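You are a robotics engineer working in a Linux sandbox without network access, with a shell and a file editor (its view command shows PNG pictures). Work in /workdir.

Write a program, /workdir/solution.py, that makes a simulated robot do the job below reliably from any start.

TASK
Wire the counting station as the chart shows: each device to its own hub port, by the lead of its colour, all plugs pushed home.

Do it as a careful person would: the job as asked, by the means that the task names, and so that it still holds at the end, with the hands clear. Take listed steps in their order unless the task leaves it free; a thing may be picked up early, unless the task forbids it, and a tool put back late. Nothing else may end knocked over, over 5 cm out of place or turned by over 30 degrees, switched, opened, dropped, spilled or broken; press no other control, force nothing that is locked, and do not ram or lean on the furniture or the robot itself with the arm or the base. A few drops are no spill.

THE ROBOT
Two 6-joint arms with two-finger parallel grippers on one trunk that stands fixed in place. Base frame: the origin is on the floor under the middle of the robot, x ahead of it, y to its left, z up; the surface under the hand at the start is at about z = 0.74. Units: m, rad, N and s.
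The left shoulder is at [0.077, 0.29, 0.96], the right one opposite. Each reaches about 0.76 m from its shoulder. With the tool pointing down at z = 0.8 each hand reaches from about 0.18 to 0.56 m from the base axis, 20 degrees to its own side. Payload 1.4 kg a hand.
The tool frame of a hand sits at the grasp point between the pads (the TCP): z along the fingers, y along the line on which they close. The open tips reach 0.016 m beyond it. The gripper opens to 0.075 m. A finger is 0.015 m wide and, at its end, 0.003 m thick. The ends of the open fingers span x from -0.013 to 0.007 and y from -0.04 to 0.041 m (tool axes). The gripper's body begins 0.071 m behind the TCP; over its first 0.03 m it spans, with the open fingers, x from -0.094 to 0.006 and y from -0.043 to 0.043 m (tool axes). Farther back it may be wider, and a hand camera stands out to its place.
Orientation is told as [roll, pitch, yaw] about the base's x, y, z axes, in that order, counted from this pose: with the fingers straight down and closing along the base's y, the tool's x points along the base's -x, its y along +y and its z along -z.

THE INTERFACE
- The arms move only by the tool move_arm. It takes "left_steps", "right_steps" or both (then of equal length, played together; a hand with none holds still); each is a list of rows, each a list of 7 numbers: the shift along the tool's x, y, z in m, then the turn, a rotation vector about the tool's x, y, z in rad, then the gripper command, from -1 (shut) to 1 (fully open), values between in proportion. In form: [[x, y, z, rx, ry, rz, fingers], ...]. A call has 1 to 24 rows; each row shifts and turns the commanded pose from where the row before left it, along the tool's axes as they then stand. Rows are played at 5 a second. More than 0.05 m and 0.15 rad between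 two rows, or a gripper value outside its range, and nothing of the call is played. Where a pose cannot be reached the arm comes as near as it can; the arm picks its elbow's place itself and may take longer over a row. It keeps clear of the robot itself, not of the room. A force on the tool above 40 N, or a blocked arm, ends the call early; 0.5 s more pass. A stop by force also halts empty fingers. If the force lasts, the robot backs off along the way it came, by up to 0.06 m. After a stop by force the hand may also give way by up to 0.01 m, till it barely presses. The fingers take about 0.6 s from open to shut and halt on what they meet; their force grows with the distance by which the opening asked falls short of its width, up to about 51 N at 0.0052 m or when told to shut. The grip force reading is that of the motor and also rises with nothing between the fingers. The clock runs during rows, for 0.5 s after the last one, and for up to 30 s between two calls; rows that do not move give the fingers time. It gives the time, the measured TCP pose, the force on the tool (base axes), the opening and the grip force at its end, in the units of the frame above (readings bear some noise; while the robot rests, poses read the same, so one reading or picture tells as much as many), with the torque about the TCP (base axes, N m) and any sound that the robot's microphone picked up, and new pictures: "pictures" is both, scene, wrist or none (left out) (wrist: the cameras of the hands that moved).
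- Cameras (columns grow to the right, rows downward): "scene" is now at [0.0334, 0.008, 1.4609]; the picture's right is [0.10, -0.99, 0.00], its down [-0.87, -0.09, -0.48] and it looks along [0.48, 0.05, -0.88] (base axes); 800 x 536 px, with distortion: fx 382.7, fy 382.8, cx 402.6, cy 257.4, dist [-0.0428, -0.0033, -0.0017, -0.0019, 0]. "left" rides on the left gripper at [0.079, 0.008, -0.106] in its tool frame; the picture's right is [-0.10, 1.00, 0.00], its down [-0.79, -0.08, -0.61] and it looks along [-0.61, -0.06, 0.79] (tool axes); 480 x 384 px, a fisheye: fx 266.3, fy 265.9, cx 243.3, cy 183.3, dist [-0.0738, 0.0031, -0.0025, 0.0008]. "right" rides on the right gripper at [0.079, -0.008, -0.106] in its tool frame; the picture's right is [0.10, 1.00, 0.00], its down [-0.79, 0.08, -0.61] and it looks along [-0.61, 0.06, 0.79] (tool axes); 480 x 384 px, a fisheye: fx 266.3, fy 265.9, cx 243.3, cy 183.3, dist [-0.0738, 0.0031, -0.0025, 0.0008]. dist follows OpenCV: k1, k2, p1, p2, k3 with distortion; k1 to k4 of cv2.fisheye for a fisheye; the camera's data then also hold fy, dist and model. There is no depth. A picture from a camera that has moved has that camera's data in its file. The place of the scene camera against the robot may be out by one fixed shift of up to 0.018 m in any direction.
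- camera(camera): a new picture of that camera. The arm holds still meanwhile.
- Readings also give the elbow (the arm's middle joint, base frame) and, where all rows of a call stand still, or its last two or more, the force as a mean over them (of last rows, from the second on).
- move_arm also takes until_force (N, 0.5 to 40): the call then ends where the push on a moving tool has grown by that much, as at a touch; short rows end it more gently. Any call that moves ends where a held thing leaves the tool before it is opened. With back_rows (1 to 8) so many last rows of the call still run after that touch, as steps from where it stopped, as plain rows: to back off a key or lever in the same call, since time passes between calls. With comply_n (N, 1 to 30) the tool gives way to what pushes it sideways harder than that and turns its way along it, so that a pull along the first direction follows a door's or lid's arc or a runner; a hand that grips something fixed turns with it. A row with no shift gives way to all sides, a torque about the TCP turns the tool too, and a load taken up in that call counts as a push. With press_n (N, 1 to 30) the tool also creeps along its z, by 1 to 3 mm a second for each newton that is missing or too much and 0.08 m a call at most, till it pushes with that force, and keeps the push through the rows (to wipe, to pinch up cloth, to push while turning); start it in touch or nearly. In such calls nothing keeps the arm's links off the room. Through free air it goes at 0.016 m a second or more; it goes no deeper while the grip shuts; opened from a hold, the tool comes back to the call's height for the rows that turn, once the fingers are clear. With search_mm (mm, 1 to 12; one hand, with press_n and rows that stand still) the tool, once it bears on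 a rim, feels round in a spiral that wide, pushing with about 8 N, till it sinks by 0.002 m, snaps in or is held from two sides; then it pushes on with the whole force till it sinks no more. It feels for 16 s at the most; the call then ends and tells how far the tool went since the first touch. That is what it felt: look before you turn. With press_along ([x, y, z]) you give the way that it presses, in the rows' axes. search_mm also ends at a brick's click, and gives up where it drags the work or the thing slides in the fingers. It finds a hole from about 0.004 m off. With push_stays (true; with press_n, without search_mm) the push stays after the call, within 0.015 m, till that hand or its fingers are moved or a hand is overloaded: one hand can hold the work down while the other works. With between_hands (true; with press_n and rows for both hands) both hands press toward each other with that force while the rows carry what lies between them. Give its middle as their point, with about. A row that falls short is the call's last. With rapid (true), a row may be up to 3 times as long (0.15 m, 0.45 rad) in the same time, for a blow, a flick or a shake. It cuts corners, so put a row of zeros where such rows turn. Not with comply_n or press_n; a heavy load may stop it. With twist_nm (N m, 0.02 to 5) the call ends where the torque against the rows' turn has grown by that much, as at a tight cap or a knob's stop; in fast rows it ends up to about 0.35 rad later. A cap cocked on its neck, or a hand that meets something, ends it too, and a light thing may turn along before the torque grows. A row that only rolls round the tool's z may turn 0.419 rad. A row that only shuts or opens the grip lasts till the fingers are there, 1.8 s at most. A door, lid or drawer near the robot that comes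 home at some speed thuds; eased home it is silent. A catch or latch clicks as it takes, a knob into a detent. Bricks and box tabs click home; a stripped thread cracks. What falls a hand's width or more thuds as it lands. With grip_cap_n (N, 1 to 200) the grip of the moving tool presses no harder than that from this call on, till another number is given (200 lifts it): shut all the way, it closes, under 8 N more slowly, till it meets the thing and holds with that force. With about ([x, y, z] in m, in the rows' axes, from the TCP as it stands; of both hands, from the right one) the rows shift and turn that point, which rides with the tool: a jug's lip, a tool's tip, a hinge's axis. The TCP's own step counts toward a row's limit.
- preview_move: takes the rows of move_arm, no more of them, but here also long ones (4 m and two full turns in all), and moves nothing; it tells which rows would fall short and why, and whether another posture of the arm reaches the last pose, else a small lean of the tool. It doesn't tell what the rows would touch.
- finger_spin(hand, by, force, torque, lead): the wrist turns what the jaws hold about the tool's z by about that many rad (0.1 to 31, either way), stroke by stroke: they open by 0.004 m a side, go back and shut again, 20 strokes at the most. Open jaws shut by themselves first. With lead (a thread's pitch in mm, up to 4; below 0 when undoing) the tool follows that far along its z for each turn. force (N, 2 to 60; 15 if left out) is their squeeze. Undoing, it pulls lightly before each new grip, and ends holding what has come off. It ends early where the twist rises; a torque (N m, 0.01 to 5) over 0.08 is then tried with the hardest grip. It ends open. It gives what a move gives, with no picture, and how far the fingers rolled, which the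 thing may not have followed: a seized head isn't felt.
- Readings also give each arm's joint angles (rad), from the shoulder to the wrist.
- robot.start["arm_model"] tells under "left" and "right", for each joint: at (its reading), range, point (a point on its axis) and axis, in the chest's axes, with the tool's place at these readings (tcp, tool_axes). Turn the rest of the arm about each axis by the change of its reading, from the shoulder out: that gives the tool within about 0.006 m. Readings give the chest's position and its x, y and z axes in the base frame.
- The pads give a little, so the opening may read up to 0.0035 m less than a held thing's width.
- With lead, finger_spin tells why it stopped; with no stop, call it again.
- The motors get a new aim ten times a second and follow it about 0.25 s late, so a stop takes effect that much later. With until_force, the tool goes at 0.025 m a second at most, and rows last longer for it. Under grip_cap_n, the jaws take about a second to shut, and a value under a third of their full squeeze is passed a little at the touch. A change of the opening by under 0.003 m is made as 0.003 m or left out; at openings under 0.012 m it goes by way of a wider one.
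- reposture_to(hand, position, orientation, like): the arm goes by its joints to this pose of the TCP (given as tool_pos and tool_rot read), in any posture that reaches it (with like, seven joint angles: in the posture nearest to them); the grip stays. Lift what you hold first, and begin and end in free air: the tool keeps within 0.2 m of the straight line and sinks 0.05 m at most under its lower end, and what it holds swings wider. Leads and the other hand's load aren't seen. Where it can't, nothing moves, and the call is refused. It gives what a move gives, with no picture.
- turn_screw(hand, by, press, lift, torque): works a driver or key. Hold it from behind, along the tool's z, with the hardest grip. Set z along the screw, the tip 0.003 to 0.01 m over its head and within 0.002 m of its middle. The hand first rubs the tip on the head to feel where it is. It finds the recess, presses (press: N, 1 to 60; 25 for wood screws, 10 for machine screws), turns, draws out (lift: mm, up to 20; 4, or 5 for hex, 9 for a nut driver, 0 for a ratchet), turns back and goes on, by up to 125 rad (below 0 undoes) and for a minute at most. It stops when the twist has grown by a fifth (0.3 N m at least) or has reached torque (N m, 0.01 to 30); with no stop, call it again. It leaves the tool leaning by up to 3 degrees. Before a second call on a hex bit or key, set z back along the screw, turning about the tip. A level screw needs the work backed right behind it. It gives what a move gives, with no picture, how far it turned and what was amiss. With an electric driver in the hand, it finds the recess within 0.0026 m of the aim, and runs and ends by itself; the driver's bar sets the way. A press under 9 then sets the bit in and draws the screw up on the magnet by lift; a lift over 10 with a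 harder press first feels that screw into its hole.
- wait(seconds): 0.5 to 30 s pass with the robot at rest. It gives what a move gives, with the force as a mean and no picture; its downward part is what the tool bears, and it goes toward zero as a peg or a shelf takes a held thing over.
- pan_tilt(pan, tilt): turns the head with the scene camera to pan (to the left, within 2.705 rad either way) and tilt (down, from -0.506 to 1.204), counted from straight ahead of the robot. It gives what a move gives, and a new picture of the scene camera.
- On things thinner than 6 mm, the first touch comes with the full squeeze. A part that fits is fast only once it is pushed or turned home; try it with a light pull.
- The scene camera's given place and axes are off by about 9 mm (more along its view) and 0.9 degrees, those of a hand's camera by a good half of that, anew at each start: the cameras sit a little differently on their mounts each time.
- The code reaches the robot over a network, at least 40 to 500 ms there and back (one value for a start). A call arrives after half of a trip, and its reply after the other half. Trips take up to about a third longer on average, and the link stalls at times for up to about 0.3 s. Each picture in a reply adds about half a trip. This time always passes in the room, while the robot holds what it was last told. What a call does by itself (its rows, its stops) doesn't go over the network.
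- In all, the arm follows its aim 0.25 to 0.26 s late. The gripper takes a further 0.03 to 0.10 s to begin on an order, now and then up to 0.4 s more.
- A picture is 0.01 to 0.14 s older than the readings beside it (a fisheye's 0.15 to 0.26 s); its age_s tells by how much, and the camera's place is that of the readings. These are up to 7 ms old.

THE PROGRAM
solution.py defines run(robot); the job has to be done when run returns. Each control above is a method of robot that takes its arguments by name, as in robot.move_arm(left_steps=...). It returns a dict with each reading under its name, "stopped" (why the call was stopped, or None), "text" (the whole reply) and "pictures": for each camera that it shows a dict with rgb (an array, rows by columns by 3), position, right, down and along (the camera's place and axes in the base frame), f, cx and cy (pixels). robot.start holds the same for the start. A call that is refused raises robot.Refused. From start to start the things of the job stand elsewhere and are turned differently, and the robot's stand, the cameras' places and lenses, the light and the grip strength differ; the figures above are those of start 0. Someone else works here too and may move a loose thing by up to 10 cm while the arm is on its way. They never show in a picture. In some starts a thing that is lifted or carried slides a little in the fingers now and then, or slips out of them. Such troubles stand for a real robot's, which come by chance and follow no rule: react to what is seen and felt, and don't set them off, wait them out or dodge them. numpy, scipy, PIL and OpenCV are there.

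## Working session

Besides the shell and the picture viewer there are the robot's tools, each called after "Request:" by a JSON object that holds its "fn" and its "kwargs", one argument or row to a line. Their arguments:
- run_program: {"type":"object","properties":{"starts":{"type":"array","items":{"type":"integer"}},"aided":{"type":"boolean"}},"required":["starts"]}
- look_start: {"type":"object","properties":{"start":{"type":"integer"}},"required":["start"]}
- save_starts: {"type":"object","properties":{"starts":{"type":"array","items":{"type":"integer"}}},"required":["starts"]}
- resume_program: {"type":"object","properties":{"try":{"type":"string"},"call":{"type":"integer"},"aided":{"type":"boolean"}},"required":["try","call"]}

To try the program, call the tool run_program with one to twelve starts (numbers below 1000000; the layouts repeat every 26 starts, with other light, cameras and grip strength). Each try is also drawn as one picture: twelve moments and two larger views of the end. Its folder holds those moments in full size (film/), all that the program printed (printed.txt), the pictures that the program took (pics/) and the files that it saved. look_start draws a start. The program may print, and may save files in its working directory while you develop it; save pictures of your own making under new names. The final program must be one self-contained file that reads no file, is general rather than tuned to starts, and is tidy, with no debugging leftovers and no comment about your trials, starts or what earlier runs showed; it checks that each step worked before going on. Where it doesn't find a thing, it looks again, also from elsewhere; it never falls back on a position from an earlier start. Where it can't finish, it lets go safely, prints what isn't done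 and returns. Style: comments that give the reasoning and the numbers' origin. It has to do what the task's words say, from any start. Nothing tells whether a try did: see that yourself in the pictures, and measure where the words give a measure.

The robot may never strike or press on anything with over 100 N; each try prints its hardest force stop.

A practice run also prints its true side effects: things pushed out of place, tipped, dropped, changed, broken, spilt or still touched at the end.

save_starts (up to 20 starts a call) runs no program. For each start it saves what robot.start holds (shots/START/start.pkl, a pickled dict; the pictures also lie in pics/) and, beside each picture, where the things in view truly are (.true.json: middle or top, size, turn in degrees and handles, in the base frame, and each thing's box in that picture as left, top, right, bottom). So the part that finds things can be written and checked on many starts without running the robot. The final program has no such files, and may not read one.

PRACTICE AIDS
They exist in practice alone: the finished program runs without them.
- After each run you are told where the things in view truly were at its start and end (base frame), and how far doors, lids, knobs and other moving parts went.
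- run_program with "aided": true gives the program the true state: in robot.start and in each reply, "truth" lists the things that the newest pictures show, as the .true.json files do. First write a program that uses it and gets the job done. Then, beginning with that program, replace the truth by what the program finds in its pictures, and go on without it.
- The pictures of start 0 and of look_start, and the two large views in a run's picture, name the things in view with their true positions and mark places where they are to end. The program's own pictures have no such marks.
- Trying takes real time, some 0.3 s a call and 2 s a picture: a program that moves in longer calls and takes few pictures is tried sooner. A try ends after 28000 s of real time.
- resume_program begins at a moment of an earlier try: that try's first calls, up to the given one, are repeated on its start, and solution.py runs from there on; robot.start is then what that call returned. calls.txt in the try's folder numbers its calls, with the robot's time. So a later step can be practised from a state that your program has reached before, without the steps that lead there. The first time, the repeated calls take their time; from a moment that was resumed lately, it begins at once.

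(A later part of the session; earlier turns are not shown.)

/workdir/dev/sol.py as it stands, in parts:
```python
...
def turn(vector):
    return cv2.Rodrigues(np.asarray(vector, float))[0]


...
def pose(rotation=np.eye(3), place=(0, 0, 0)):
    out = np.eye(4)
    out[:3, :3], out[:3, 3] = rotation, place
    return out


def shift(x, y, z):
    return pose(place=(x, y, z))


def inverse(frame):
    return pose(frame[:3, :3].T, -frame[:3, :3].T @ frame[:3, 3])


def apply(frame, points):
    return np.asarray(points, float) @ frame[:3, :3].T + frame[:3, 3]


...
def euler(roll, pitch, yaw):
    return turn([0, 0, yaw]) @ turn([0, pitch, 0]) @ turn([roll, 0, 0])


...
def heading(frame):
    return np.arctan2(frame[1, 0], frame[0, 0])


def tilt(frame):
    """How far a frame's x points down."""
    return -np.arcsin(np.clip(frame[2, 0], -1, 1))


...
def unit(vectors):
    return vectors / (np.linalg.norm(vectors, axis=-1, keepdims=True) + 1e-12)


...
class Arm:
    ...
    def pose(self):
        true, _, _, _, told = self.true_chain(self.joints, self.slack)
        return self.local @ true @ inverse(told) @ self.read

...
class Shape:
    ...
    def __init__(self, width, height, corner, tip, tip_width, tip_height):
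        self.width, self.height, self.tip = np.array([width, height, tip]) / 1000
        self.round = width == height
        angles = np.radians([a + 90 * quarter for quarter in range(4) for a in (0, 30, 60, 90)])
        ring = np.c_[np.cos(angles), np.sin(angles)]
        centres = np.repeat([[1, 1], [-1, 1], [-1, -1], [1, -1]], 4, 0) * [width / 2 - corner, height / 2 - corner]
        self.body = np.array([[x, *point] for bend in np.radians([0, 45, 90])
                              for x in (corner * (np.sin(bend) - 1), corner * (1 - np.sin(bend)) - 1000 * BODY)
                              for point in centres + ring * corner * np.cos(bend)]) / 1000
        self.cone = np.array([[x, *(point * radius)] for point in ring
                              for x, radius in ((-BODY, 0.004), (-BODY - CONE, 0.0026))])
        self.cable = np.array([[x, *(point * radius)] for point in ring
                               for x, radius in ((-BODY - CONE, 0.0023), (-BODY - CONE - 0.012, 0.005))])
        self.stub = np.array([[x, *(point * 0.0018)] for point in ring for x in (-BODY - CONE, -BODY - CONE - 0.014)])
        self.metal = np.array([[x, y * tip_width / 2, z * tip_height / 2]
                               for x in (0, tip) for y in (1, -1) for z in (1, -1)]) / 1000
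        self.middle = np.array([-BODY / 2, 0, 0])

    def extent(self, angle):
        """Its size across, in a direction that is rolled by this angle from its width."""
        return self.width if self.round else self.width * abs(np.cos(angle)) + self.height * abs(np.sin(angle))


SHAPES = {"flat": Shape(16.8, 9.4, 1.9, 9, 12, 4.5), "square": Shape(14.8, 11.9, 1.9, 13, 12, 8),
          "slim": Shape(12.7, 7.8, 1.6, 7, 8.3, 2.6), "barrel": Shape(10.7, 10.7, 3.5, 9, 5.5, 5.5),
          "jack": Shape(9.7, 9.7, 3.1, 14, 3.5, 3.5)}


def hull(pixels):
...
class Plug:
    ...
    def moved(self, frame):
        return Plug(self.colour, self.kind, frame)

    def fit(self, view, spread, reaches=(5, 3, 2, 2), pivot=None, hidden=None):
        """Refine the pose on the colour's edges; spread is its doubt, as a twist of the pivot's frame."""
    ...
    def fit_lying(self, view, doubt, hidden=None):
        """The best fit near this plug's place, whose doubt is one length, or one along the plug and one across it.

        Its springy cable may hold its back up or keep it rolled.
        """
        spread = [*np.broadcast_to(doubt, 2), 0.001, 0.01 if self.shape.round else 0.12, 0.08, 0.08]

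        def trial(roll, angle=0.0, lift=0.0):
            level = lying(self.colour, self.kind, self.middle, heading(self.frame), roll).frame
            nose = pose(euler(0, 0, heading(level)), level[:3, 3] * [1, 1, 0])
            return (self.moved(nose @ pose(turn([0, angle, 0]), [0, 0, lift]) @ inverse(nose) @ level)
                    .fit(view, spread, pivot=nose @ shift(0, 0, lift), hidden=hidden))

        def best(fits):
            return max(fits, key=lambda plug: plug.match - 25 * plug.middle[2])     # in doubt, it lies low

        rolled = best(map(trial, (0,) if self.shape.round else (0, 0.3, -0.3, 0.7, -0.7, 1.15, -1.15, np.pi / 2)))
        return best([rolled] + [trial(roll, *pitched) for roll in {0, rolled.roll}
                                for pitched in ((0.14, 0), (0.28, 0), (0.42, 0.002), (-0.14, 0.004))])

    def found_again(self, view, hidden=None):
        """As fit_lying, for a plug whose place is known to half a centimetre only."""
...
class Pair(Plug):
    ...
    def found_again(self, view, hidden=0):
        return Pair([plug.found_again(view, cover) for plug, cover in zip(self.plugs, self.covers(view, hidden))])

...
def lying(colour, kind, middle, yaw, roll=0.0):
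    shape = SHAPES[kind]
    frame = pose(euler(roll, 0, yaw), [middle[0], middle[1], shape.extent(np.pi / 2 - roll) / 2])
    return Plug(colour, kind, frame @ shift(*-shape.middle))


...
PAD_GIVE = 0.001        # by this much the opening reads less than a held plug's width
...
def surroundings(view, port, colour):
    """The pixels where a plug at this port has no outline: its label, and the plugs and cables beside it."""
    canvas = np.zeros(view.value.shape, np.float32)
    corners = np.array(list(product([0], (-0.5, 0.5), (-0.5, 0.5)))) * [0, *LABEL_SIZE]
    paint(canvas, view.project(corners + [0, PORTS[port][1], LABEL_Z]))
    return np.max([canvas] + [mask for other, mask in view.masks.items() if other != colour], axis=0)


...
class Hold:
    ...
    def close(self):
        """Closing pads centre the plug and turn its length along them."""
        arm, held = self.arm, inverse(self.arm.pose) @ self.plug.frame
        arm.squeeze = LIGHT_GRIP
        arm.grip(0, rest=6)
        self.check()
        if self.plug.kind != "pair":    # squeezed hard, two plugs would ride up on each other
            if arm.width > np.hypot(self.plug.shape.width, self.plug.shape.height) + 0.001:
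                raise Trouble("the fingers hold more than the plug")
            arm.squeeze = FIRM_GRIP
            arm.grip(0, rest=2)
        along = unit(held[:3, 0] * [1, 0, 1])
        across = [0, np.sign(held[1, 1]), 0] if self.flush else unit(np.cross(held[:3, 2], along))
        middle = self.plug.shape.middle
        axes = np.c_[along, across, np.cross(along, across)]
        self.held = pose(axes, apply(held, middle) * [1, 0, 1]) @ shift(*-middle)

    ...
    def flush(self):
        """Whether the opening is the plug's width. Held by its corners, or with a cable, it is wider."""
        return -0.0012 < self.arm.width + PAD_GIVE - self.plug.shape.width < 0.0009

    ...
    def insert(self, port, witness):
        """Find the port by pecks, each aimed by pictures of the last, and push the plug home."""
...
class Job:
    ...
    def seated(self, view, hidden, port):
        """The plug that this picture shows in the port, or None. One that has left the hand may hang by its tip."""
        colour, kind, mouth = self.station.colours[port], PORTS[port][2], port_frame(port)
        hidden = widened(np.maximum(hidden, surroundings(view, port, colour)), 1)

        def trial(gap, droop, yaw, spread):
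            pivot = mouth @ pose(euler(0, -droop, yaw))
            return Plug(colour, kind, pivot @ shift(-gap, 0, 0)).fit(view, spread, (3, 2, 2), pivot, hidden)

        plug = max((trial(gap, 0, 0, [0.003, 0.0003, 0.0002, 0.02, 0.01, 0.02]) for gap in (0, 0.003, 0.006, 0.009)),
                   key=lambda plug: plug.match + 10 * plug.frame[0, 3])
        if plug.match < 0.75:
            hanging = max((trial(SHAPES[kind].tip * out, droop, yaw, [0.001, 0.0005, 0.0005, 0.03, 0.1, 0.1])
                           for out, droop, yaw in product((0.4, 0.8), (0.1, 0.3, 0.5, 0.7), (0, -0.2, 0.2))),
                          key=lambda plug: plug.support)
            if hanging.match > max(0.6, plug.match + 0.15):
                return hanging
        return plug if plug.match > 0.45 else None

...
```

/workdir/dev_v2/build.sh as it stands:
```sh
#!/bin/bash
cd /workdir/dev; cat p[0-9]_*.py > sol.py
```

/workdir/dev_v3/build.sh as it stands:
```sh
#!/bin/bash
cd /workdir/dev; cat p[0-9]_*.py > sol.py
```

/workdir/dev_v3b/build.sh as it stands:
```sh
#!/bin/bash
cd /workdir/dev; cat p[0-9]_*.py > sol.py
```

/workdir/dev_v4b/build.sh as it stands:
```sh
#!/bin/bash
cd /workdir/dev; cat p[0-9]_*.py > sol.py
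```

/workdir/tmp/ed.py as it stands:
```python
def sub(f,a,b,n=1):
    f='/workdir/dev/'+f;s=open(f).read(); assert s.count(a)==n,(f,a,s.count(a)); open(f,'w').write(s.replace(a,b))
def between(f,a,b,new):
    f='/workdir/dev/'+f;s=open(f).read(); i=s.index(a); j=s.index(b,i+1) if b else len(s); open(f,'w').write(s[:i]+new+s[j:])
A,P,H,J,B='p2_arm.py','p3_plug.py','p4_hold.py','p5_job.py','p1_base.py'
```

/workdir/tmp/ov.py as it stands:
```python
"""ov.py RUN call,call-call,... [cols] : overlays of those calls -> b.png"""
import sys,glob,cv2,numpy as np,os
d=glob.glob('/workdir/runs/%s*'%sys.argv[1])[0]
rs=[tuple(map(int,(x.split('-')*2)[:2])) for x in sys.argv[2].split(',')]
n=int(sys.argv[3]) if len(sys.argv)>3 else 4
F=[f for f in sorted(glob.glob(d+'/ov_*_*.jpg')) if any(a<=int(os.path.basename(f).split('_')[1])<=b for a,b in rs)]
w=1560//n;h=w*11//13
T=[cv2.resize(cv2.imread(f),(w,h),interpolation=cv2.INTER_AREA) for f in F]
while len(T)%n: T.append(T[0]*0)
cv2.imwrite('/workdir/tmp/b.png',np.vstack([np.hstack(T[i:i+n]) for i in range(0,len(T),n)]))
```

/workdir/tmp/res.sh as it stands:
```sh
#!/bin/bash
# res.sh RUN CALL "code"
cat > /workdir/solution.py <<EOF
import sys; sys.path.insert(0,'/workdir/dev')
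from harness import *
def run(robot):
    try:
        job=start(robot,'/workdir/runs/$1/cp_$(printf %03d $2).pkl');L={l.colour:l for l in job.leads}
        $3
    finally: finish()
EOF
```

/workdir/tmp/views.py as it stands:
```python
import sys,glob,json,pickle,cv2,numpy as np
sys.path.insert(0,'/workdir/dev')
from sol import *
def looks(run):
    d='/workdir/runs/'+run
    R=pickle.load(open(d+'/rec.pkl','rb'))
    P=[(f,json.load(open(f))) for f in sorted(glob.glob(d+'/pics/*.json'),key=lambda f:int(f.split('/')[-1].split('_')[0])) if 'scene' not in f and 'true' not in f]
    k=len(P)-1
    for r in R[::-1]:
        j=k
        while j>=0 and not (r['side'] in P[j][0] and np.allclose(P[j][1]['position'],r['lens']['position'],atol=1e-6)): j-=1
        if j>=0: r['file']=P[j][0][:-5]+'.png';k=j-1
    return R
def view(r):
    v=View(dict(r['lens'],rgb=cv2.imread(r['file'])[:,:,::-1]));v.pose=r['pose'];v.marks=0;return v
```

```bash
cd /workdir; sed -n '/^ *29[0-9] /,$p' runs/050_start127/log.txt | cut -c1-220 | head -220
```

```text
 290   692   took left pitch (-0.6, True, 0) green pair( -42, 353, 175) s0 f0.00 m0.82 w 27.4 held [10.6  0.   6. ] [-179.8   34.5   -0. ] end in plug [-10.3  -0.   -5.1]
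 290   692   carry left pair [-91.  342.6  29. ] [  0.  -34.4 105.5] (0.2,)
 296   708   part green flat( -85, 355, -74) s0 f0.00 m0.00 green barrel(-100, 351, -74) s0 f0.00 m0.00 gap 2.0
 307   727 SURVEY home [1, 2, 4, 5, 6, 7]
 307   727   sees radi green flat( -63, 354, -72) s521 f0.83 m0.80 green barrel( -94, 346,  -5) s360 f0.78 m0.87
 308   727 SURVEY home [1, 2, 4, 5, 6, 7]
 308   727   sees radi green flat( -63, 354, -73) s527 f0.83 m0.83 green barrel( -94, 346,  -5) s344 f0.76 m0.83
 309   736   hover green barrel(-101, 346,   1) s0 f0.00 m0.41 tilt 11 off [-6.5 -0.1  3.2] marks 185
 310   739   sees fish green flat( -64, 352, -71) s452 f0.81 m0.81 green barrel( -95, 345,  -2) s274 f0.84 m0.59
 311   744   hover green barrel(-100, 346,   2) s0 f0.00 m0.43 tilt 9 off [-4.8  1.2  2.6] marks 186
 312   748   sees fish green flat( -64, 352, -72) s459 f0.82 m0.81 green barrel( -96, 345,  -3) s278 f0.85 m0.58
 313   753   hover green barrel(-100, 346,   1) s0 f0.00 m0.44 tilt 10 off [-4.8  1.1  2.9] marks 190
 314   757   sees fish green flat( -64, 352, -72) s456 f0.82 m0.80 green barrel( -96, 345,  -3) s280 f0.84 m0.62
 315   762   hover green barrel(-101, 346,   2) s0 f0.00 m0.45 tilt 9 off [-4.8  1.2  2.7] marks 193
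 316   766   sees fish green flat( -64, 352, -72) s462 f0.82 m0.81 green barrel( -96, 345,  -3) s286 f0.87 m0.62
Setback: the looks at the plug do not agree
 317   769   inspect 0 none marks 209
 320   773 SURVEY home [1, 2, 4, 5, 6, 7]
 320   773   sees radi green flat( -63, 354, -73) s526 f0.83 m0.82 green barrel( -94, 346,  -5) s358 f0.78 m0.86
 321   779   hover green barrel(-102, 347,  -1) s0 f0.00 m0.57 tilt 0 off [-7.3  0.4  5.8] marks 193
 323   783   takefit barrel along 0.0003 marks 161 m 0.49 loose 0.52 moved [-0.4 -0.6 -1.4] [ 0.4 -0.8 -1.5] [(np.float64(0.49), 24)]
 325   787   took left pitch (-0.7, False, 0) green barrel(-102, 346,  -1) s0 f0.00 m0.49 w 14.1 held [-13.8   0.   18.2] [179.9 -35.1 180. ] end in plug [-16.6   0.   -9.1]
Setback: the fingers hold 14.1 mm, which is not the plug's width
 328   794   inspect 0 none marks 211
 331   797 SURVEY home [1, 2, 4, 5, 6, 7]
 331   797   sees radi green flat( -64, 354, -72) s523 f0.81 m0.86 green barrel( -94, 346,  -4) s354 f0.76 m0.89
 332   803   hover green barrel(-101, 346,  -1) s0 f0.00 m0.52 tilt -1 off [-6.7  0.2  5.6] marks 193
 333   807   sees fish green flat( -65, 352, -72) s452 f0.82 m0.76 green barrel( -95, 344,  -3) s278 f0.85 m0.61
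 334   812   hover green barrel(-101, 346,   1) s0 f0.00 m0.46 tilt 13 off [-5.6  1.2  3.2] marks 188
 335   816   sees fish green flat( -64, 352, -72) s440 f0.79 m0.78 green barrel( -95, 344,  -2) s280 f0.86 m0.60
 336   821   hover green barrel(-100, 346,   2) s0 f0.00 m0.44 tilt 10 off [-5.2  1.5  2.9] marks 200
 337   824   sees fish green flat( -65, 352, -72) s451 f0.81 m0.79 green barrel( -95, 344,  -2) s279 f0.86 m0.60
 338   829   hover green barrel(-100, 345,   2) s0 f0.00 m0.43 tilt 10 off [-4.8  1.   2.8] marks 189
 339   833   sees fish green flat( -65, 352, -72) s458 f0.81 m0.83 green barrel( -96, 344,  -3) s282 f0.87 m0.60
Setback: the looks at the plug do not agree
 340   837   inspect 0 none marks 207
 343   841 SURVEY home [1, 2, 4, 5, 6, 7]
 343   841   sees radi green flat( -64, 354, -73) s527 f0.81 m0.88 green barrel( -94, 346,  -5) s351 f0.76 m0.89
 344   847   hover green barrel( -79, 349,  -5) s0 f0.00 m0.69 tilt 25 off [15.3  2.8  8.9] marks 187
 346   851   takefit barrel along 0.0003 marks 180 m 0.30 loose 0.29 moved [-0.2 -3.4 -8.1] [ 2.9 -4.  -8.5] [(np.float64(0.3), 19)]
 350   857   takefit barrel along 0.0003 marks 180 m 0.49 loose 0.51 moved [ 3.7 -0.6 -0.8] [ 6.3 -1.3 -3.2] [(np.float64(0.49), 22)]
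 354   863   takefit barrel along 0.0003 marks 144 m 0.51 loose 0.51 moved [ 3.2 -1.  -2.2] [ 4.2 -1.1 -3. ] [(np.float64(0.51), 24)]
Setback: something holds the hand up
 361   874   inspect 0 none marks 211
 364   878 SURVEY home [1, 2, 4, 5, 6, 7]
 364   878   sees radi green flat( -62, 354, -79) s501 f0.76 m0.92 green barrel( -89, 362, -75) s382 f0.86 m0.75
 365   885   hover green flat^-5( -63, 356, -81) s0 f0.00 m0.93 tilt 1 off [-0.9  1.4  0.9] marks 76
 365   885   hover green barrel( -90, 359, -70) s0 f0.00 m0.86 tilt 4 off [-1.  -2.9  1.5] marks 76
 365   885   pair green pair( -75, 358, -76) s0 f0.00 m0.86 w 39.0 gap 10.6 True
 365   885   part green flat^-5( -63, 356, -81) s0 f0.00 m0.93 green barrel( -90, 359, -70) s0 f0.00 m0.86 gap 10.6
 375   902 SURVEY home [1, 2, 4, 5, 6, 7]
 375   902   sees radi green flat( -55, 340, -90) s443 f0.69 m0.93 green barrel( -97, 353, -74) s333 f0.80 m0.64
 376   908   hover green barrel( -99, 355, -77) s0 f0.00 m0.81 tilt 21 off [-2.2  2.   6.5] marks 107
 379   914   takefit barrel along 0.0003 marks 51 m 0.77 loose 0.78 moved [ 0.3 -0.8 -3.4] [ 0.4 -1.9 -4.3] [(np.float64(0.77), 39)]
 381   919   took left pitch (-0.75, False, 0) green barrel( -99, 354, -74) s0 f0.00 m0.77 w 10.4 held [-13.3   0.   17.4] [180.  -29.4 180. ] end in plug [-16.6   0.   -7.7]
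 381   919   carry left barrel [-47.1 317.2  42.7] [  0.  -29.4   0. ] (0.048, False)
 386   929     tip barrel [-14.8  -0.1  -1.4] rpy [-0.2  3.2 -0.3] m0.84 end [-19.3  -7.1] p-32.7 F [-1. -0. -0.] marks 97
 388   933     tip barrel [-2.4  0.6  1.1] rpy [-0.1 -0.9 -0. ] m0.88 end [-20.5  -6.9] p-31.9 F [ 0.  0. -1.] marks 94
 390   939     tip barrel [-4.1 -0.1  1.3] rpy [0.2 0.7 0.4] m0.82 end [-19.4  -7. ] p-31.9 F [-14.  -0.   3.] marks 95
Setback: the plug has tipped in the fingers, which now reach the device before it is home
 398   959   inspect 0 none marks 216
 401   963 SURVEY home [1, 2, 4, 5, 6, 7]
 401   963   sees radi green flat( -30, 345, -68) s548 f0.85 m0.89 None
 402   968   sees fish green flat( -31, 344, -67) s567 f0.89 m0.90 None
 403   972   sees fish green flat( -30, 345, -68) s542 f0.88 m0.76 None
 404   977   sees fish None None
 407   986   sees fish None None
 408   989   sees fish None None
 409   992   sees fish None None
Setback: a plug is not in sight
 412   998   inspect 0 none marks 207
 415  1002 SURVEY home [1, 2, 4, 5, 6, 7]
 415  1002   sees radi green flat( -30, 345, -67) s545 f0.84 m0.90 None
 415  1002   detour left pitch 0 rev True lean 1 -> [-73.3 314.4  19.6] [-11.5   0.  117.7]
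 416  1010   hover green flat^-6( -29, 346, -67) s0 f0.00 m0.93 tilt 1 off [0.6 0.9 0.5] marks 25
 416  1010   detour left pitch -0.78 rev False lean 1 -> [-77.5 323.7  16.5] [ 16.  -43.6 -73.9]
 418  1020   hover green flat^-6( -31, 348, -68) s0 f0.00 m0.74 tilt -1 off [-1.8  1.6  0.1] marks 84
 421  1026   takefit flat along 0.0003 marks 64 m 0.59 loose 0.52 moved [-0.1 -0.1 -0.7] [ 0.2 -0.8 -1. ] [(np.float64(0.59), 29)]
 423  1031   took left pitch (-0.78, False, 1) green flat^-6( -31, 347, -69) s0 f0.00 m0.59 w 15.5 held [-8.3  0.  27. ] [180.  -46.9 180. ] end in plug [-17.1   0.   -2.2]
 423  1031   carry left flat [-77.5 323.7  31.5] [ 16.  -43.6 -73.9] (0.048, False)
 431  1045 SURVEY home [1, 2, 4, 5, 6, 7]
 431  1045   sees radi green flat( -60, 310, -73) s518 f0.88 m0.67 green barrel( -36, 322, -26) s413 f0.96 m0.74
 432  1051   hover green flat^-5( -61, 308, -69) s0 f0.00 m0.78 tilt 4 off [-1.  -1.2  0.9] marks 110
 433  1054   hover green flat( -61, 309, -69) s0 f0.00 m0.79 tilt 4 off [-0.   0.9  0.6] marks 97
 436  1060   takefit flat along 0.0003 marks 142 m 0.77 loose 0.76 moved [ 0.4 -0.5 -1.1] [ 0.3 -0.3 -1.1] [(np.float64(0.77), 39)]
 439  1065   takefit flat along 0.0003 marks 127 m 0.83 loose 0.83 moved [-0.  -0.5 -0. ] [-0.5  1.1  0.4] [(np.float64(0.83), 43)]
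 443  1071   takefit flat along 0.0003 marks 106 m 0.82 loose 0.80 moved [ 0.3 -0.7 -0.2] [-0.   0.5 -0.3] [(np.float64(0.82), 40)]
 446  1076   takefit flat along 0.0003 marks 103 m 0.81 loose 0.79 moved [ 0.9 -0.5 -0.3] [ 0.4  1.2 -0.1] [(np.float64(0.81), 39)]
 448  1081   took left pitch (-0.75, False, 0) green flat( -59, 307, -72) s0 f0.00 m0.81 w 15.5 held [-7.   0.  26.1] [180.  -44.1 180. ] end in plug [-15.7   0.   -1.1]
 448  1081   carry left flat [-50.2  22.   47.9] [  0.  -44.1   0. ] (0.085, True)
 453  1092     tip flat [-19.    0.2   5.4] rpy [-0.4  0.2 -0.2] m0.69 end [-13.5  -3.6] p-44.4 F [-2. -0.  0.] marks 145
 455  1096     tip flat [-6.  -1.9  3.7] rpy [ 0.2 -1.8 -0.3] m0.75 end [-12.8  -4.7] p-43.0 F [-0.  0.  0.] marks 111
 457  1101     tip flat [ 2.3  0.2 -0.6] rpy [ 0.1  0.1 -0. ] m0.78 end [-12.9  -4.4] p-43.2 F [-6.  1.  2.] marks 104
 457  1101     push flat 12
 459  1105     tip flat [ 3.9  0.4 -0.9] rpy [ 0.1 -0.1  0.2] m0.81 end [-12.9  -4.2] p-43.2 F [-2.  1. -1.] marks 104
 459  1105     push flat 19
 460  1111    ! move_arm None snap []
 466  1123   inspect 3 x -0.2 m0.95 marks 314
 467  1126   inspect 0 none marks 226
 467  1126   inspect 1 x -1.1 m0.94 marks 226
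 468  1130   inspect 2 x -0.1 m0.87 marks 310
 468  1130   inspect 3 x -0.2 m0.92 marks 310
 471  1139   inspect 4 x -0.6 m0.67 marks 307
 471  1139   inspect 5 x -0.6 m0.67 marks 307
 472  1142   inspect 6 x 0.1 m0.84 marks 208
 472  1142   inspect 7 x -0.3 m0.92 marks 208
 475  1146 SURVEY home [1, 2, 3, 4, 5, 6, 7]
 475  1146   sees radi green barrel( -48, 284,  94) s362 f0.84 m0.85
 475  1146   detour left pitch -0.3 rev False lean -1 -> [-75.4 360.3  20.1] [-15.2 -16.6  51.6]
 476  1154   hover green barrel( -50, 279,  92) s0 f0.00 m0.66 tilt -2 off [-1.8 -5.   4.4] marks 67
 479  1159   takefit barrel along 0.0025 marks 69 m 0.79 loose 0.79 moved [ 0.2  2.5 -3. ] [ 0.2  2.5 -3. ] [(np.float64(0.79), 45)]
 481  1163   took left pitch (-0.3, False, -1) green barrel( -49, 281,  92) s0 f0.00 m0.79 w 12.9 held [-14.8   0.   20.3] [-165.3  -20.9 -180. ] end in plug [-20.   -0.8  -2.9]
 481  1163   carry left barrel [-75.4 360.3  35.1] [-15.2 -16.6  51.6] (0.048, False)
 490  1180 SURVEY home [1, 2, 3, 4, 5, 6, 7]
 490  1180   sees radi green barrel( -71, 360,  98) s342 f0.75 m0.90
 491  1186   hover green barrel( -73, 358,  97) s0 f0.00 m0.77 tilt 25 off [-1.8 -2.7  6.7] marks 50
 494  1191   takefit barrel along 0.0003 marks 52 m 0.56 loose 0.63 moved [-0.1  0.4 -4.1] [ 0.4 -3.9 -1.1] [(np.float64(0.56), 34)]
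 496  1196   took left pitch (-0.7, False, 0) green barrel( -73, 358,  98) s0 f0.00 m0.56 w 14.1 held [-14.4   0.   14.3] [-180.   -19.1 -180. ] end in plug [-17.8  -0.   -8. ]
Setback: the fingers hold 14.1 mm, which is not the plug's width
 499  1204   inspect 0 none marks 194
 502  1208 SURVEY home [1, 2, 3, 4, 5, 6, 7]
 502  1208   sees radi green barrel( -74, 360,  97) s341 f0.75 m0.91
 503  1214   hover green barrel( -76, 358,  96) s0 f0.00 m0.76 tilt 26 off [-1.7 -2.5  6.8] marks 50
 506  1219   takefit barrel along 0.0003 marks 52 m 0.57 loose 0.68 moved [ 0.1 -0.3 -4.4] [ 0.2 -3.7 -1.6] [(np.float64(0.57), 39)]
 508  1224   took left pitch (-0.7, False, 0) green barrel( -76, 357,  98) s0 f0.00 m0.57 w 14.1 held [-14.    0.   12.6] [-179.7  -12.1 -180. ] end in plug [-17.9  -0.   -7.3]
Setback: the fingers hold 14.1 mm, which is not the plug's width
 511  1232   inspect 0 none marks 194
 514  1235 SURVEY home [1, 2, 3, 4, 5, 6, 7]
 514  1235   sees radi green barrel( -79, 357, 101) s325 f0.70 m0.92
 515  1241   hover green barrel( -81, 355, 100) s0 f0.00 m0.75 tilt 25 off [-1.9 -1.9  6.3] marks 50
 518  1247   takefit barrel along 0.0003 marks 52 m 0.48 loose 0.60 moved [ 0.1  0.3 -4.2] [ 0.1 -1.4  0.7] [(np.float64(0.48), 30)]
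 520  1252   took left pitch (-0.7, False, 0) green barrel( -81, 356, 100) s0 f0.00 m0.48 w 14.1 held [-13.8   0.   14.4] [-180.   -18.1 -180. ] end in plug [-17.4  -0.   -7.3]
Setback: the fingers hold 14.1 mm, which is not the plug's width
 523  1259   inspect 0 none marks 192
 526  1263 SURVEY home [1, 2, 3, 4, 5, 6, 7]
 526  1263   sees radi green barrel( -83, 357, 103) s355 f0.78 m0.89
 527  1269   hover green barrel( -85, 353, 101) s0 f0.00 m0.73 tilt 25 off [-1.8 -3.3  6.8] marks 50
 530  1275   takefit barrel along 0.0003 marks 52 m 0.50 loose 0.63 moved [ 0.2  0.3 -4.2] [ 0.  -0.5  0.3] [(np.float64(0.5), 31)]
 532  1279   took left pitch (-0.7, False, 0) green barrel( -84, 354, 101) s0 f0.00 m0.50 w 14.1 held [-13.9   0.   14.2] [179.9 -18.5 180. ] end in plug [-17.4   0.   -7.7]
Setback: the fingers hold 14.1 mm, which is not the plug's width
 535  1287   inspect 0 none marks 195
 538  1291 SURVEY home [1, 2, 3, 4, 5, 6, 7]
 538  1291   sees radi green barrel( -87, 355, 104) s338 f0.74 m0.89
 539  1297   hover green barrel( -89, 351, 102) s0 f0.00 m0.76 tilt 25 off [-1.5 -4.1  7.1] marks 50
 542  1303   takefit barrel along 0.0003 marks 52 m 0.54 loose 0.58 moved [-0.2  2.2 -2.2] [ 0.1 -0.6 -0.3] [(np.float64(0.54), 26)]
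 544  1307   took left pitch (-0.7, False, 0) green barrel( -89, 353, 103) s0 f0.00 m0.54 w 14.1 held [-14.4   0.   15.4] [179.6 -33.1 180. ] end in plug [-15.9   0.1 -11.1]
Setback: the fingers hold 14.1 mm, which is not the plug's width
 547  1315   inspect 0 none marks 194
 550  1319 SURVEY home [1, 2, 3, 4, 5, 6, 7]
 550  1319   sees radi green barrel( -92, 353, 104) s346 f0.75 m0.93
 551  1325   hover green barrel( -93, 350, 102) s0 f0.00 m0.79 tilt 25 off [-1.7 -2.9  6.7] marks 50
 554  1331   takefit barrel along 0.0003 marks 52 m 0.52 loose 0.65 moved [ 0.1  0.3 -4.1] [-0.  -1.   0.4] [(np.float64(0.52), 33)]
 556  1335   took left pitch (-0.7, False, 0) green barrel( -93, 350, 102) s0 f0.00 m0.52 w 14.1 held [-13.5   0.   13.9] [180.  -17.8 180. ] end in plug [-17.    0.   -7.6]
Setback: the fingers hold 14.1 mm, which is not the plug's width
 559  1343   inspect 0 none marks 193
 560  1346   inspect 0 none marks 225
 560  1346   inspect 1 x -0.8 m0.98 marks 225
 561  1349   inspect 2 x -0.1 m0.90 marks 313
 561  1349   inspect 3 x -0.1 m0.94 marks 313
 564  1358   inspect 4 x -0.6 m0.69 marks 298
 564  1358   inspect 5 x -0.3 m0.70 marks 298
 565  1361   inspect 6 x -0.2 m0.85 marks 214
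 565  1361   inspect 7 x -0.1 m0.88 marks 214
 568  1365 SURVEY home [1, 2, 3, 4, 5, 6, 7]
 568  1365   sees radi green barrel( -97, 351, 105) s337 f0.72 m0.92
 568  1365   detour left pitch -0.3 rev False lean 0 -> [-71.4 356.8  17.7] [ -0.  -17.2  65.7]
 569  1372   hover green barrel( -97, 346, 103) s0 f0.00 m0.55 tilt -0 off [-0.8 -4.8  5. ] marks 52
 570  1377   sees fish green barrel( -98, 348, 105) s270 f0.80 m0.62
 570  1377   detour left pitch -0.3 rev False lean 0 -> [-71.5 356.9  17.3] [ -0.1 -17.2  64.8]
 571  1383   hover green barrel( -97, 346, 103) s0 f0.00 m0.59 tilt 1 off [ 0.9 -2.6  5.3] marks 52
 575  1390   takefit barrel along 0.0025 marks 52 m 0.72 loose 0.72 moved [-1.1  1.9  1.9] [-1.1  1.9  1.9] [(np.float64(0.72), 22)]
 577  1394   took left pitch (-0.3, False, 0) green barrel( -98, 348, 101) s0 f0.00 m0.72 w 14.1 held [-14.5   0.   15.7] [-179.   -43.2 -180. ] end in plug [-14.   -0.2 -13.6]
 577  1394   carry left barrel [-71.5 356.9  32.3] [ -0.1 -17.2  64.8] (0.048, False)
 585  1407 SURVEY home [1, 2, 3, 4, 5, 6, 7]
 585  1407   sees radi green barrel( -72, 360, 101) s336 f0.73 m0.90
 586  1413   hover green barrel( -74, 358,  96) s0 f0.00 m0.75 tilt 25 off [-2.2 -2.6  6.7] marks 50
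 588  1418   takefit barrel along 0.0003 marks 52 m 0.60 loose 0.69 moved [ 0.4  0.3 -4.2] [ 0.5 -3.2 -1.4] [(np.float64(0.6), 36)]
 590  1422   took left pitch (-0.7, False, 0) green barrel( -74, 358,  99) s0 f0.00 m0.60 w 13.7 held [-15.    0.   14.4] [-179.9  -17.4 -180. ] end in plug [-18.6  -0.   -7.5]
Setback: the fingers hold 13.7 mm, which is not the plug's width
 593  1430   inspect 0 none marks 191
 596  1434 SURVEY home [1, 2, 3, 4, 5, 6, 7]
 596  1434   sees radi green barrel( -75, 359, 100) s351 f0.76 m0.91
 597  1440   hover green barrel( -77, 357,  99) s0 f0.00 m0.74 tilt 22 off [-2.  -2.   5.4] marks 50
 600  1445   takefit barrel along 0.0003 marks 52 m 0.67 loose 0.77 moved [-0.3  2.6 -1.2] [-0.1 -0.6  1.1] [(np.float64(0.67), 26)]
 602  1450   took left pitch (-0.7, False, 0) green barrel( -77, 359, 100) s0 f0.00 m0.67 w 13.7 held [-14.2   0.   17.7] [179.8 -38.4 180. ] end in plug [-16.1   0.  -10.6]
Setback: the fingers hold 13.7 mm, which is not the plug's width
 605  1458   inspect 0 none marks 189
 608  1461 SURVEY home [1, 2, 3, 4, 5, 6, 7]
 608  1461   sees radi green barrel( -79, 356, 102) s341 f0.74 m0.92
 609  1467   hover green barrel( -80, 353, 100) s0 f0.00 m0.76 tilt 25 off [-1.8 -3.5  6.8] marks 50
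 612  1473   takefit barrel along 0.0003 marks 52 m 0.51 loose 0.73 moved [ 0.3  0.3 -4.3] [-0.2 -0.4  0.5] [(np.float64(0.51), 31)]
 614  1477   took left pitch (-0.7, False, 0) green barrel( -80, 353, 101) s0 f0.00 m0.51 w 14.1 held [-14.6   0.   14.3] [180. -18. 180.] end in plug [-18.1   0.   -7.7]
Setback: the fingers hold 14.1 mm, which is not the plug's width
 617  1485   inspect 0 none marks 193
 620  1489 SURVEY home [1, 2, 3, 4, 5, 6, 7]
 620  1489   sees radi green barrel( -83, 355, 102) s367 f0.80 m0.92
 621  1495   hover green barrel( -85, 352, 100) s0 f0.00 m0.75 tilt 26 off [-1.5 -3.   6.7] marks 50
 624  1501   takefit barrel along 0.0003 marks 52 m 0.48 loose 0.59 moved [-0.  -0.1 -4.1] [-0.2 -1.   0.3] [(np.float64(0.48), 32)]
 626  1505   took left pitch (-0.7, False, 0) green barrel( -85, 352, 101) s0 f0.00 m0.48 w 14.1 held [-14.1   0.   12.8] [179.8 -13.9 180. ] end in plug [-17.8   0.   -7.7]
Setback: the fingers hold 14.1 mm, which is not the plug's width
 629  1513   inspect 0 none marks 190
 632  1517 SURVEY home [1, 2, 3, 4, 5, 6, 7]
 632  1517   sees radi green barrel( -86, 354, 100) s343 f0.76 m0.87
 633  1523   hover green barrel( -88, 351,  98) s0 f0.00 m0.76 tilt 25 off [-1.6 -3.1  7.1] marks 50
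 636  1528   takefit barrel along 0.0003 marks 52 m 0.53 loose 0.63 moved [ 0.1  0.3 -4.3] [ 0.4 -3.3 -1.5] [(np.float64(0.53), 33)]
 638  1534   took left pitch (-0.7, False, 0) green barrel( -88, 351,  99) s0 f0.00 m0.53 w 13.7 held [-14.4   0.   13.8] [179.9 -17.3 180. ] end in plug [-17.8   0.   -7.9]
Setback: the fingers hold 13.7 mm, which is not the plug's width
 641  1541   inspect 0 none marks 186
 641  1541 END home [1, 2, 3, 4, 5, 6, 7] cpu 111 MB 206
```

```bash
cd /workdir; python3 tmp/ov.py 050_start127 309,321,323,325,376,491,494,496,503,569,575,577 4
```

```text
(no output)
```

View /workdir/tmp/b.png

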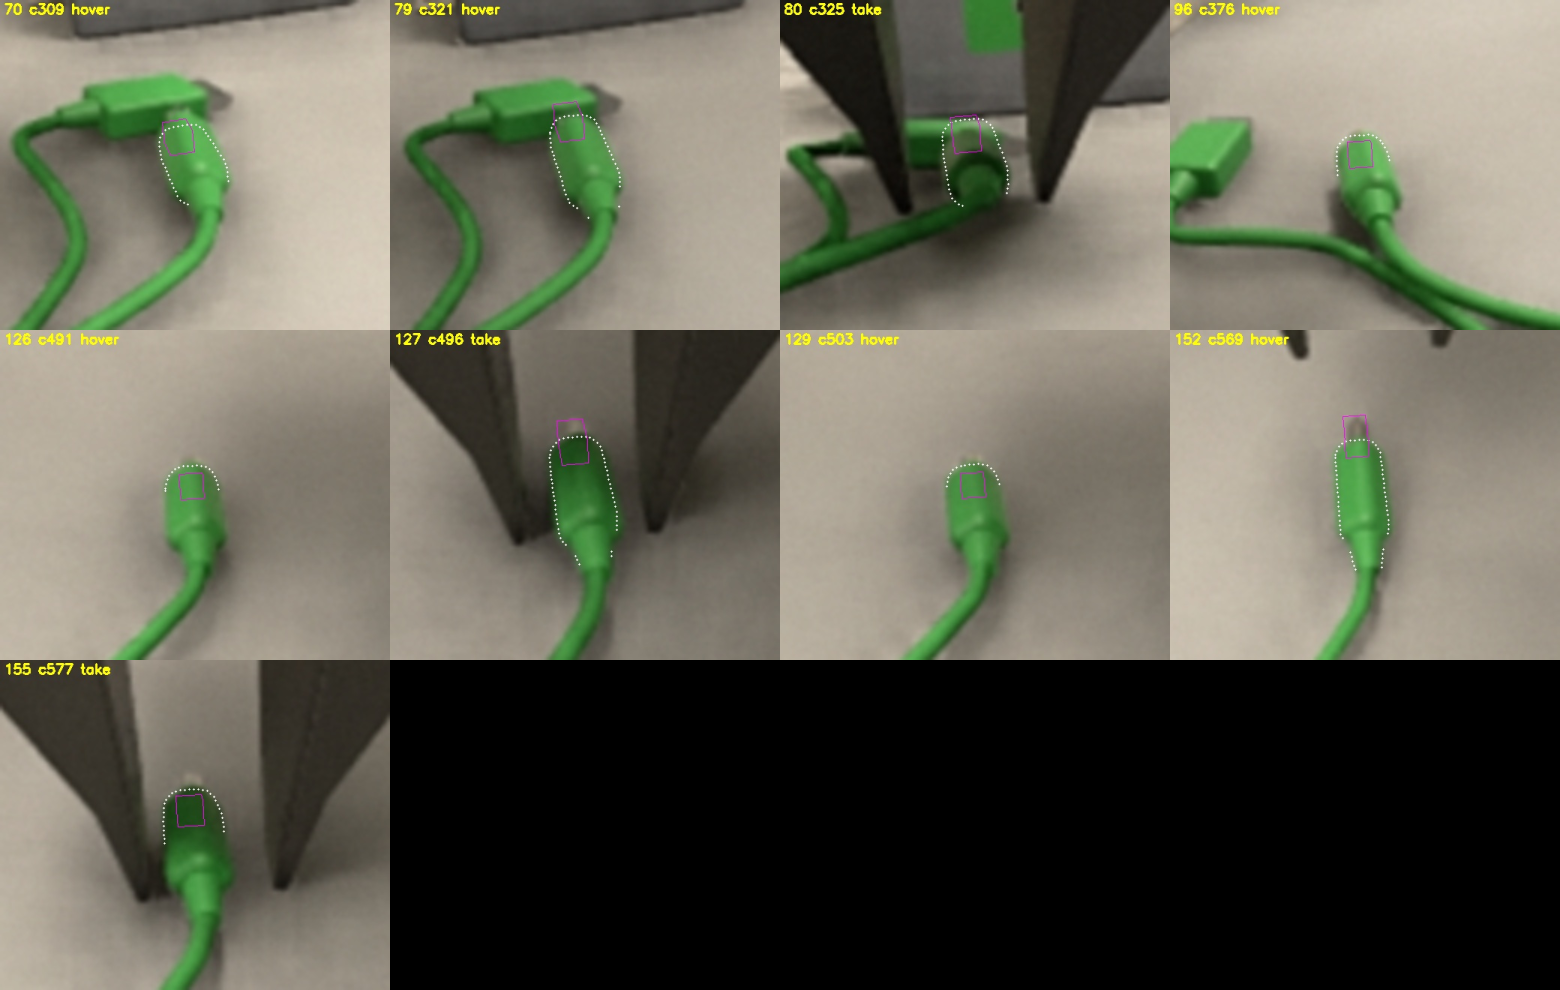

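```bash
cd /workdir; rm -rf dev_bak_1400; cp -r dev dev_bak_1400; cat > tmp/e1.py <<'EOF'
import sys; sys.path.insert(0,'/workdir/tmp')
from ed import *
sub(P,'''        self.round = width == height
''','''        self.round = width == height    # these have a round tip, though their body is a square bar
        self.spin = 0.0
''')
sub(P,'''    def extent(self, angle):
        """Its size across, in a direction that is rolled by this angle from its width."""
        return self.width if self.round else self.width * abs(np.cos(angle)) + self.height * abs(np.sin(angle))
''','''    def extent(self, angle):
        """Its size across, in a direction that is rolled by this angle from its width."""
        return self.width * abs(np.cos(angle + self.spin)) + self.height * abs(np.sin(angle + self.spin))

    def spun(self, angle):
        """A round tip fits at any roll, so such a plug's frame stays level and only its outline is rolled."""
        shape = copy(self)
        shape.spin, shape.body = angle, self.body @ turn([angle - self.spin, 0, 0]).T
        return shape
''')
sub(P,'''        return Plug(self.colour, self.kind, frame)

''','''        return Plug(self.colour, self.kind, frame, self.shape)

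''')
sub(P,'''            level = lying(self.colour, self.kind, self.middle, heading(self.frame), roll).frame
            nose = pose(euler(0, 0, heading(level)), level[:3, 3] * [1, 1, 0])
            return (self.moved(nose @ pose(turn([0, angle, 0]), [0, 0, lift]) @ inverse(nose) @ level)
''','''            level = lying(self.colour, self.kind, self.middle, heading(self.frame), roll)
            nose = pose(euler(0, 0, heading(level.frame)), level.frame[:3, 3] * [1, 1, 0])
            return (level.moved(nose @ pose(turn([0, angle, 0]), [0, 0, lift]) @ inverse(nose) @ level.frame)
''')
sub(P,'''        rolled = best(map(trial, (0,) if self.shape.round else (0, 0.3, -0.3, 0.7, -0.7, 1.15, -1.15, np.pi / 2)))
        return best([rolled] + [trial(roll, *pitched) for roll in {0, rolled.roll}
''','''        rolled = best(map(trial, (0, 0.3, -0.3, 0.7, -0.7, 1.15, -1.15, np.pi / 2)[:5 if self.shape.round else 8]))
        return best([rolled] + [trial(roll, *pitched) for roll in {0, rolled.roll + rolled.shape.spin}
''')
sub(P,'''    frame = pose(euler(roll, 0, yaw), [middle[0], middle[1], shape.extent(np.pi / 2 - roll) / 2])
    return Plug(colour, kind, frame @ shift(*-shape.middle))
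''','''    spin = roll * shape.round
    frame = pose(euler(roll - spin, 0, yaw), [middle[0], middle[1], shape.extent(np.pi / 2 - roll) / 2])
    return Plug(colour, kind, frame @ shift(*-shape.middle), shape.spun(spin))
''')
sub(H,'''        along = unit(held[:3, 0] * [1, 0, 1])
        across = [0, np.sign(held[1, 1]), 0] if self.flush else unit(np.cross(held[:3, 2], along))
        middle = self.plug.shape.middle
''','''        shape = self.plug.shape
        if shape.round:     # the opening tells how far its square body is rolled between the pads
            spin = np.arcsin(min(1, (arm.width + PAD_GIVE) / shape.diagonal)) - np.pi / 4
            self.plug.shape = shape.spun(np.copysign(max(0, spin), shape.spin))
        along = unit(held[:3, 0] * [1, 0, 1])
        across = [0, np.sign(held[1, 1]), 0] if self.flush else unit(np.cross(held[:3, 2], along))
''')
sub(H,'''pose(axes, apply(held, middle) * [1, 0, 1]) @ shift(*-middle)''','''pose(axes, apply(held, shape.middle) * [1, 0, 1]) @ shift(*-shape.middle)''')
sub(H,'''np.hypot(self.plug.shape.width, self.plug.shape.height) + 0.001''','''self.plug.shape.diagonal + 0.001''')
sub(P,'''        self.spin = 0.0
''','''        self.diagonal, self.spin = np.hypot(self.width, self.height), 0.0
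''')
sub(H,'''self.arm.width + PAD_GIVE - self.plug.shape.width < 0.0009''','''self.arm.width + PAD_GIVE - self.plug.shape.extent(0) < 0.0009''')
sub(J,'''        def trial(gap, droop, yaw, spread):
            pivot = mouth @ pose(euler(0, -droop, yaw))
            return Plug(colour, kind, pivot @ shift(-gap, 0, 0)).fit(view, spread, (3, 2, 2), pivot, hidden)
''','''        shape = self.plugged[port].shape if port in self.plugged else None

        def trial(gap, droop, yaw, spread):
            pivot = mouth @ pose(euler(0, -droop, yaw))
            return Plug(colour, kind, pivot @ shift(-gap, 0, 0), shape).fit(view, spread, (3, 2, 2), pivot, hidden)
''')
sub(J,'''surroundings(view, port, colour)), 1)

        shape =''','''surroundings(view, port, colour)), 1)
        shape =''')
EOF
python3 tmp/e1.py && bash dev/build.sh
cat > tmp/t_roll.py <<'EOF'
import sys; sys.path.insert(0,'/workdir/tmp')
from views import *
import re
run='050_start127'
R=looks(run)
log=open('/workdir/runs/%s/log.txt'%run).read().split('\n')
for l in log:
    m=re.match(r'\s*(\d+)\s+\d+\s+hover (\w+) (barrel|jack)\S*?\(\s*(-?\d+),\s*(-?\d+),\s*(-?\d+)\).* m([\d.]+) tilt (\S+) off \[(.*?)\]',l)
    if not m: continue
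    c=int(m[1]); r=[r for r in R if r['call']==c][-1]; v=view(r)
    off=np.array(m[9].split(),float)/1000
    p=lying(m[2],m[3],np.array([int(m[4]),int(m[5])])/1000-off[:2],np.radians(int(m[6])))
    q=p.found_again(v)
    print(c,m[3],'old m',m[7],'tilt',m[8],'off',m[9],'| new m %.2f tilt %.0f spin %.0f'%(q.match,np.degrees(tilt(q.frame)),np.degrees(q.shape.spin)),((q.middle-p.middle)*1000).round(1))
EOF
python3 tmp/t_roll.py
```

```text
22 jack old m 0.96 tilt 2 off  0.9 -1.1  0.8 | new m 0.96 tilt 2 spin 0 [ 0.9 -1.2  0.9]
148 jack old m 0.96 tilt 1 off -0.1 -0.1 -0.1 | new m 0.96 tilt 1 spin 0 [-0.5 -0.5 -0.1]
286 barrel old m 0.92 tilt 1 off -5.4  0.9 -0.  | new m 0.95 tilt 2 spin 0 [-5.7  1.1  0.1]
309 barrel old m 0.41 tilt 11 off -6.5 -0.1  3.2 | new m 0.67 tilt 1 spin 40 [-5.6 -0.1  3.6]
311 barrel old m 0.43 tilt 9 off -4.8  1.2  2.6 | new m 0.64 tilt 1 spin -40 [-4.   0.8  3.5]
313 barrel old m 0.44 tilt 10 off -4.8  1.1  2.9 | new m 0.68 tilt 1 spin 40 [-4.4  0.8  3.6]
315 barrel old m 0.45 tilt 9 off -4.8  1.2  2.7 | new m 0.66 tilt 2 spin 40 [-4.1  1.1  3.8]
321 barrel old m 0.57 tilt 0 off -7.3  0.4  5.8 | new m 0.69 tilt 1 spin 40 [-3.7 -0.9  3.2]
332 barrel old m 0.52 tilt -1 off -6.7  0.2  5.6 | new m 0.69 tilt 0 spin 40 [-4.4 -0.4  3.3]
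334 barrel old m 0.46 tilt 13 off -5.6  1.2  3.2 | new m 0.65 tilt -0 spin 40 [-2.4  0.4  2.9]
336 barrel old m 0.44 tilt 10 off -5.2  1.5  2.9 | new m 0.66 tilt 1 spin 40 [-4.6  0.8  3.6]
338 barrel old m 0.43 tilt 10 off -4.8  1.   2.8 | new m 0.66 tilt 0 spin -40 [-4.2  1.3  3.7]
344 barrel old m 0.69 tilt 25 off 15.3  2.8  8.9 | new m 0.68 tilt -1 spin 40 [-2.9 -1.1  2.5]
365 barrel old m 0.86 tilt 4 off -1.  -2.9  1.5 | new m 0.85 tilt -1 spin 17 [-0.6 -3.6  0.3]
376 barrel old m 0.81 tilt 21 off -2.2  2.   6.5 | new m 0.92 tilt -1 spin -40 [-3.1 -0.2  1.8]
476 barrel old m 0.66 tilt -2 off -1.8 -5.   4.4 | new m 0.91 tilt -1 spin 40 [-1.1 -3.5  2.8]
491 barrel old m 0.77 tilt 25 off -1.8 -2.7  6.7 | new m 0.94 tilt -2 spin -40 [-1.8 -3.5  2.3]
503 barrel old m 0.76 tilt 26 off -1.7 -2.5  6.8 | new m 0.95 tilt -3 spin -40 [-1.4 -3.   1.9]
515 barrel old m 0.75 tilt 25 off -1.9 -1.9  6.3 | new m 0.94 tilt -3 spin -40 [-1.1 -3.   2.3]
527 barrel old m 0.73 tilt 25 off -1.8 -3.3  6.8 | new m 0.94 tilt -2 spin -40 [-1.1 -3.1  2.1]
539 barrel old m 0.76 tilt 25 off -1.5 -4.1  7.1 | new m 0.94 tilt -3 spin -40 [-1.5 -3.8  2. ]
551 barrel old m 0.79 tilt 25 off -1.7 -2.9  6.7 | new m 0.93 tilt -3 spin -40 [-1.8 -3.4  2. ]
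569 barrel old m 0.55 tilt -0 off -0.8 -4.8  5.  | new m 0.92 tilt -2 spin -40 [-1.5 -2.3  2.9]
571 barrel old m 0.59 tilt 1 off  0.9 -2.6  5.3 | new m 0.91 tilt -1 spin -40 [ 0.4 -0.   2.9]
586 barrel old m 0.75 tilt 25 off -2.2 -2.6  6.7 | new m 0.95 tilt -2 spin -40 [-1.9 -2.7  1.8]
597 barrel old m 0.74 tilt 22 off -2.  -2.   5.4 | new m 0.94 tilt -3 spin -40 [-1.3 -3.5  1.9]
609 barrel old m 0.76 tilt 25 off -1.8 -3.5  6.8 | new m 0.93 tilt -2 spin -40 [-2.  -3.4  2.3]
621 barrel old m 0.75 tilt 26 off -1.5 -3.   6.7 | new m 0.96 tilt -3 spin -40 [-1.  -3.3  2.2]
633 barrel old m 0.76 tilt 25 off -1.6 -3.1  7.1 | new m 0.91 tilt -3 spin -40 [-1.1 -3.   2.3]
```

```bash
cd /workdir; sed -i 's/^REC=\[\];/Shape.spin=0.0\nREC=[];/' dev/harness.py; bash tmp/res.sh 050_start127 502 "job.wire(L['green'])"; grep -n "^ *50[0-9]\b" runs/050_start127/calls.txt | cut -c1-150; grep -n "SURVEY" runs/050_start127/log.txt | tail -14 | head -3
```

```text
500:500 1206.5 s move_arm
501:501 1207.7 s reposture_to
502:502 1208.0 s camera
503:503 1213.7 s move_arm
504:504 1216.3 s move_arm
505:505 1217.5 s move_arm
506:506 1219.2 s move_arm
507:507 1222.3 s move_arm
508:508 1223.7 s move_arm
509:509 1225.2 s move_arm
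229: 431  1045 SURVEY home [1, 2, 4, 5, 6, 7]
255: 475  1146 SURVEY home [1, 2, 3, 4, 5, 6, 7]
262: 490  1180 SURVEY home [1, 2, 3, 4, 5, 6, 7]
```

Request:
{"fn": "resume_program", "kwargs": {
  "try": "050_start127",
  "call": 502
}}

```text
start 127: the program ran to its end; ended at 1271 s after 26 calls; force stops 0; side effects: none; picture: runs/051_start127/film.png
truly, at the start (base frame, m): green lead middle [0.529, 0.42, 0.742]; green flat plug middle [0.419, 0.338, 0.745], turned 85.0 degrees; green barrel plug middle [0.423, 0.386, 0.745], turned 85.0 degrees; blue lead middle [0.397, -0.09, 0.742]; blue flat plug middle [0.366, 0.0, 0.745], turned 5.0 degrees; blue jack plug middle [0.414, 0.007, 0.745], turned 5.0 degrees; red lead middle [0.391, 0.185, 0.742]; red flat plug middle [0.417, 0.097, 0.745], turned -179.0 degrees; red square plug middle [0.369, 0.094, 0.746], turned -179.0 degrees; yellow lead middle [0.601, -0.395, 0.742]; yellow flat plug middle [0.472, -0.428, 0.745], turned 94.0 degrees; yellow slim plug middle [0.47, -0.38, 0.744], turned 94.0 degrees; wiring chart middle [0.696, 0.086, 0.873], turned -101.0 degrees
truly, at the end (base frame, m): green lead middle [0.35, 0.163, 0.755]; green flat plug middle [0.446, 0.032, 0.776], turned -90.0 degrees; green barrel plug middle [0.446, 0.325, 0.776], turned 90.0 degrees; blue lead middle [0.37, 0.134, 0.76]; blue flat plug middle [0.446, 0.076, 0.776], turned -90.0 degrees; blue jack plug middle [0.448, 0.19, 0.776], turned -90.0 degrees; red lead middle [0.361, -0.106, 0.761]; red flat plug middle [0.446, -0.056, 0.775], turned -90.0 degrees; red square plug middle [0.448, -0.155, 0.776], turned -90.0 degrees; yellow lead middle [0.335, -0.146, 0.756]; yellow flat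 plug middle [0.446, -0.012, 0.775], turned -90.0 degrees; yellow slim plug middle [0.445, -0.28, 0.776], turned -90.0 degrees; blank block middle [0.378, -0.591, 0.75], turned -13.0 degrees; letter f block middle [0.376, -0.649, 0.752], turned -78.0 degrees; figure five block middle [0.436, -0.591, 0.752], turned -84.0 degrees; wiring chart middle [0.696, 0.086, 0.873], turned -101.0 degrees
```

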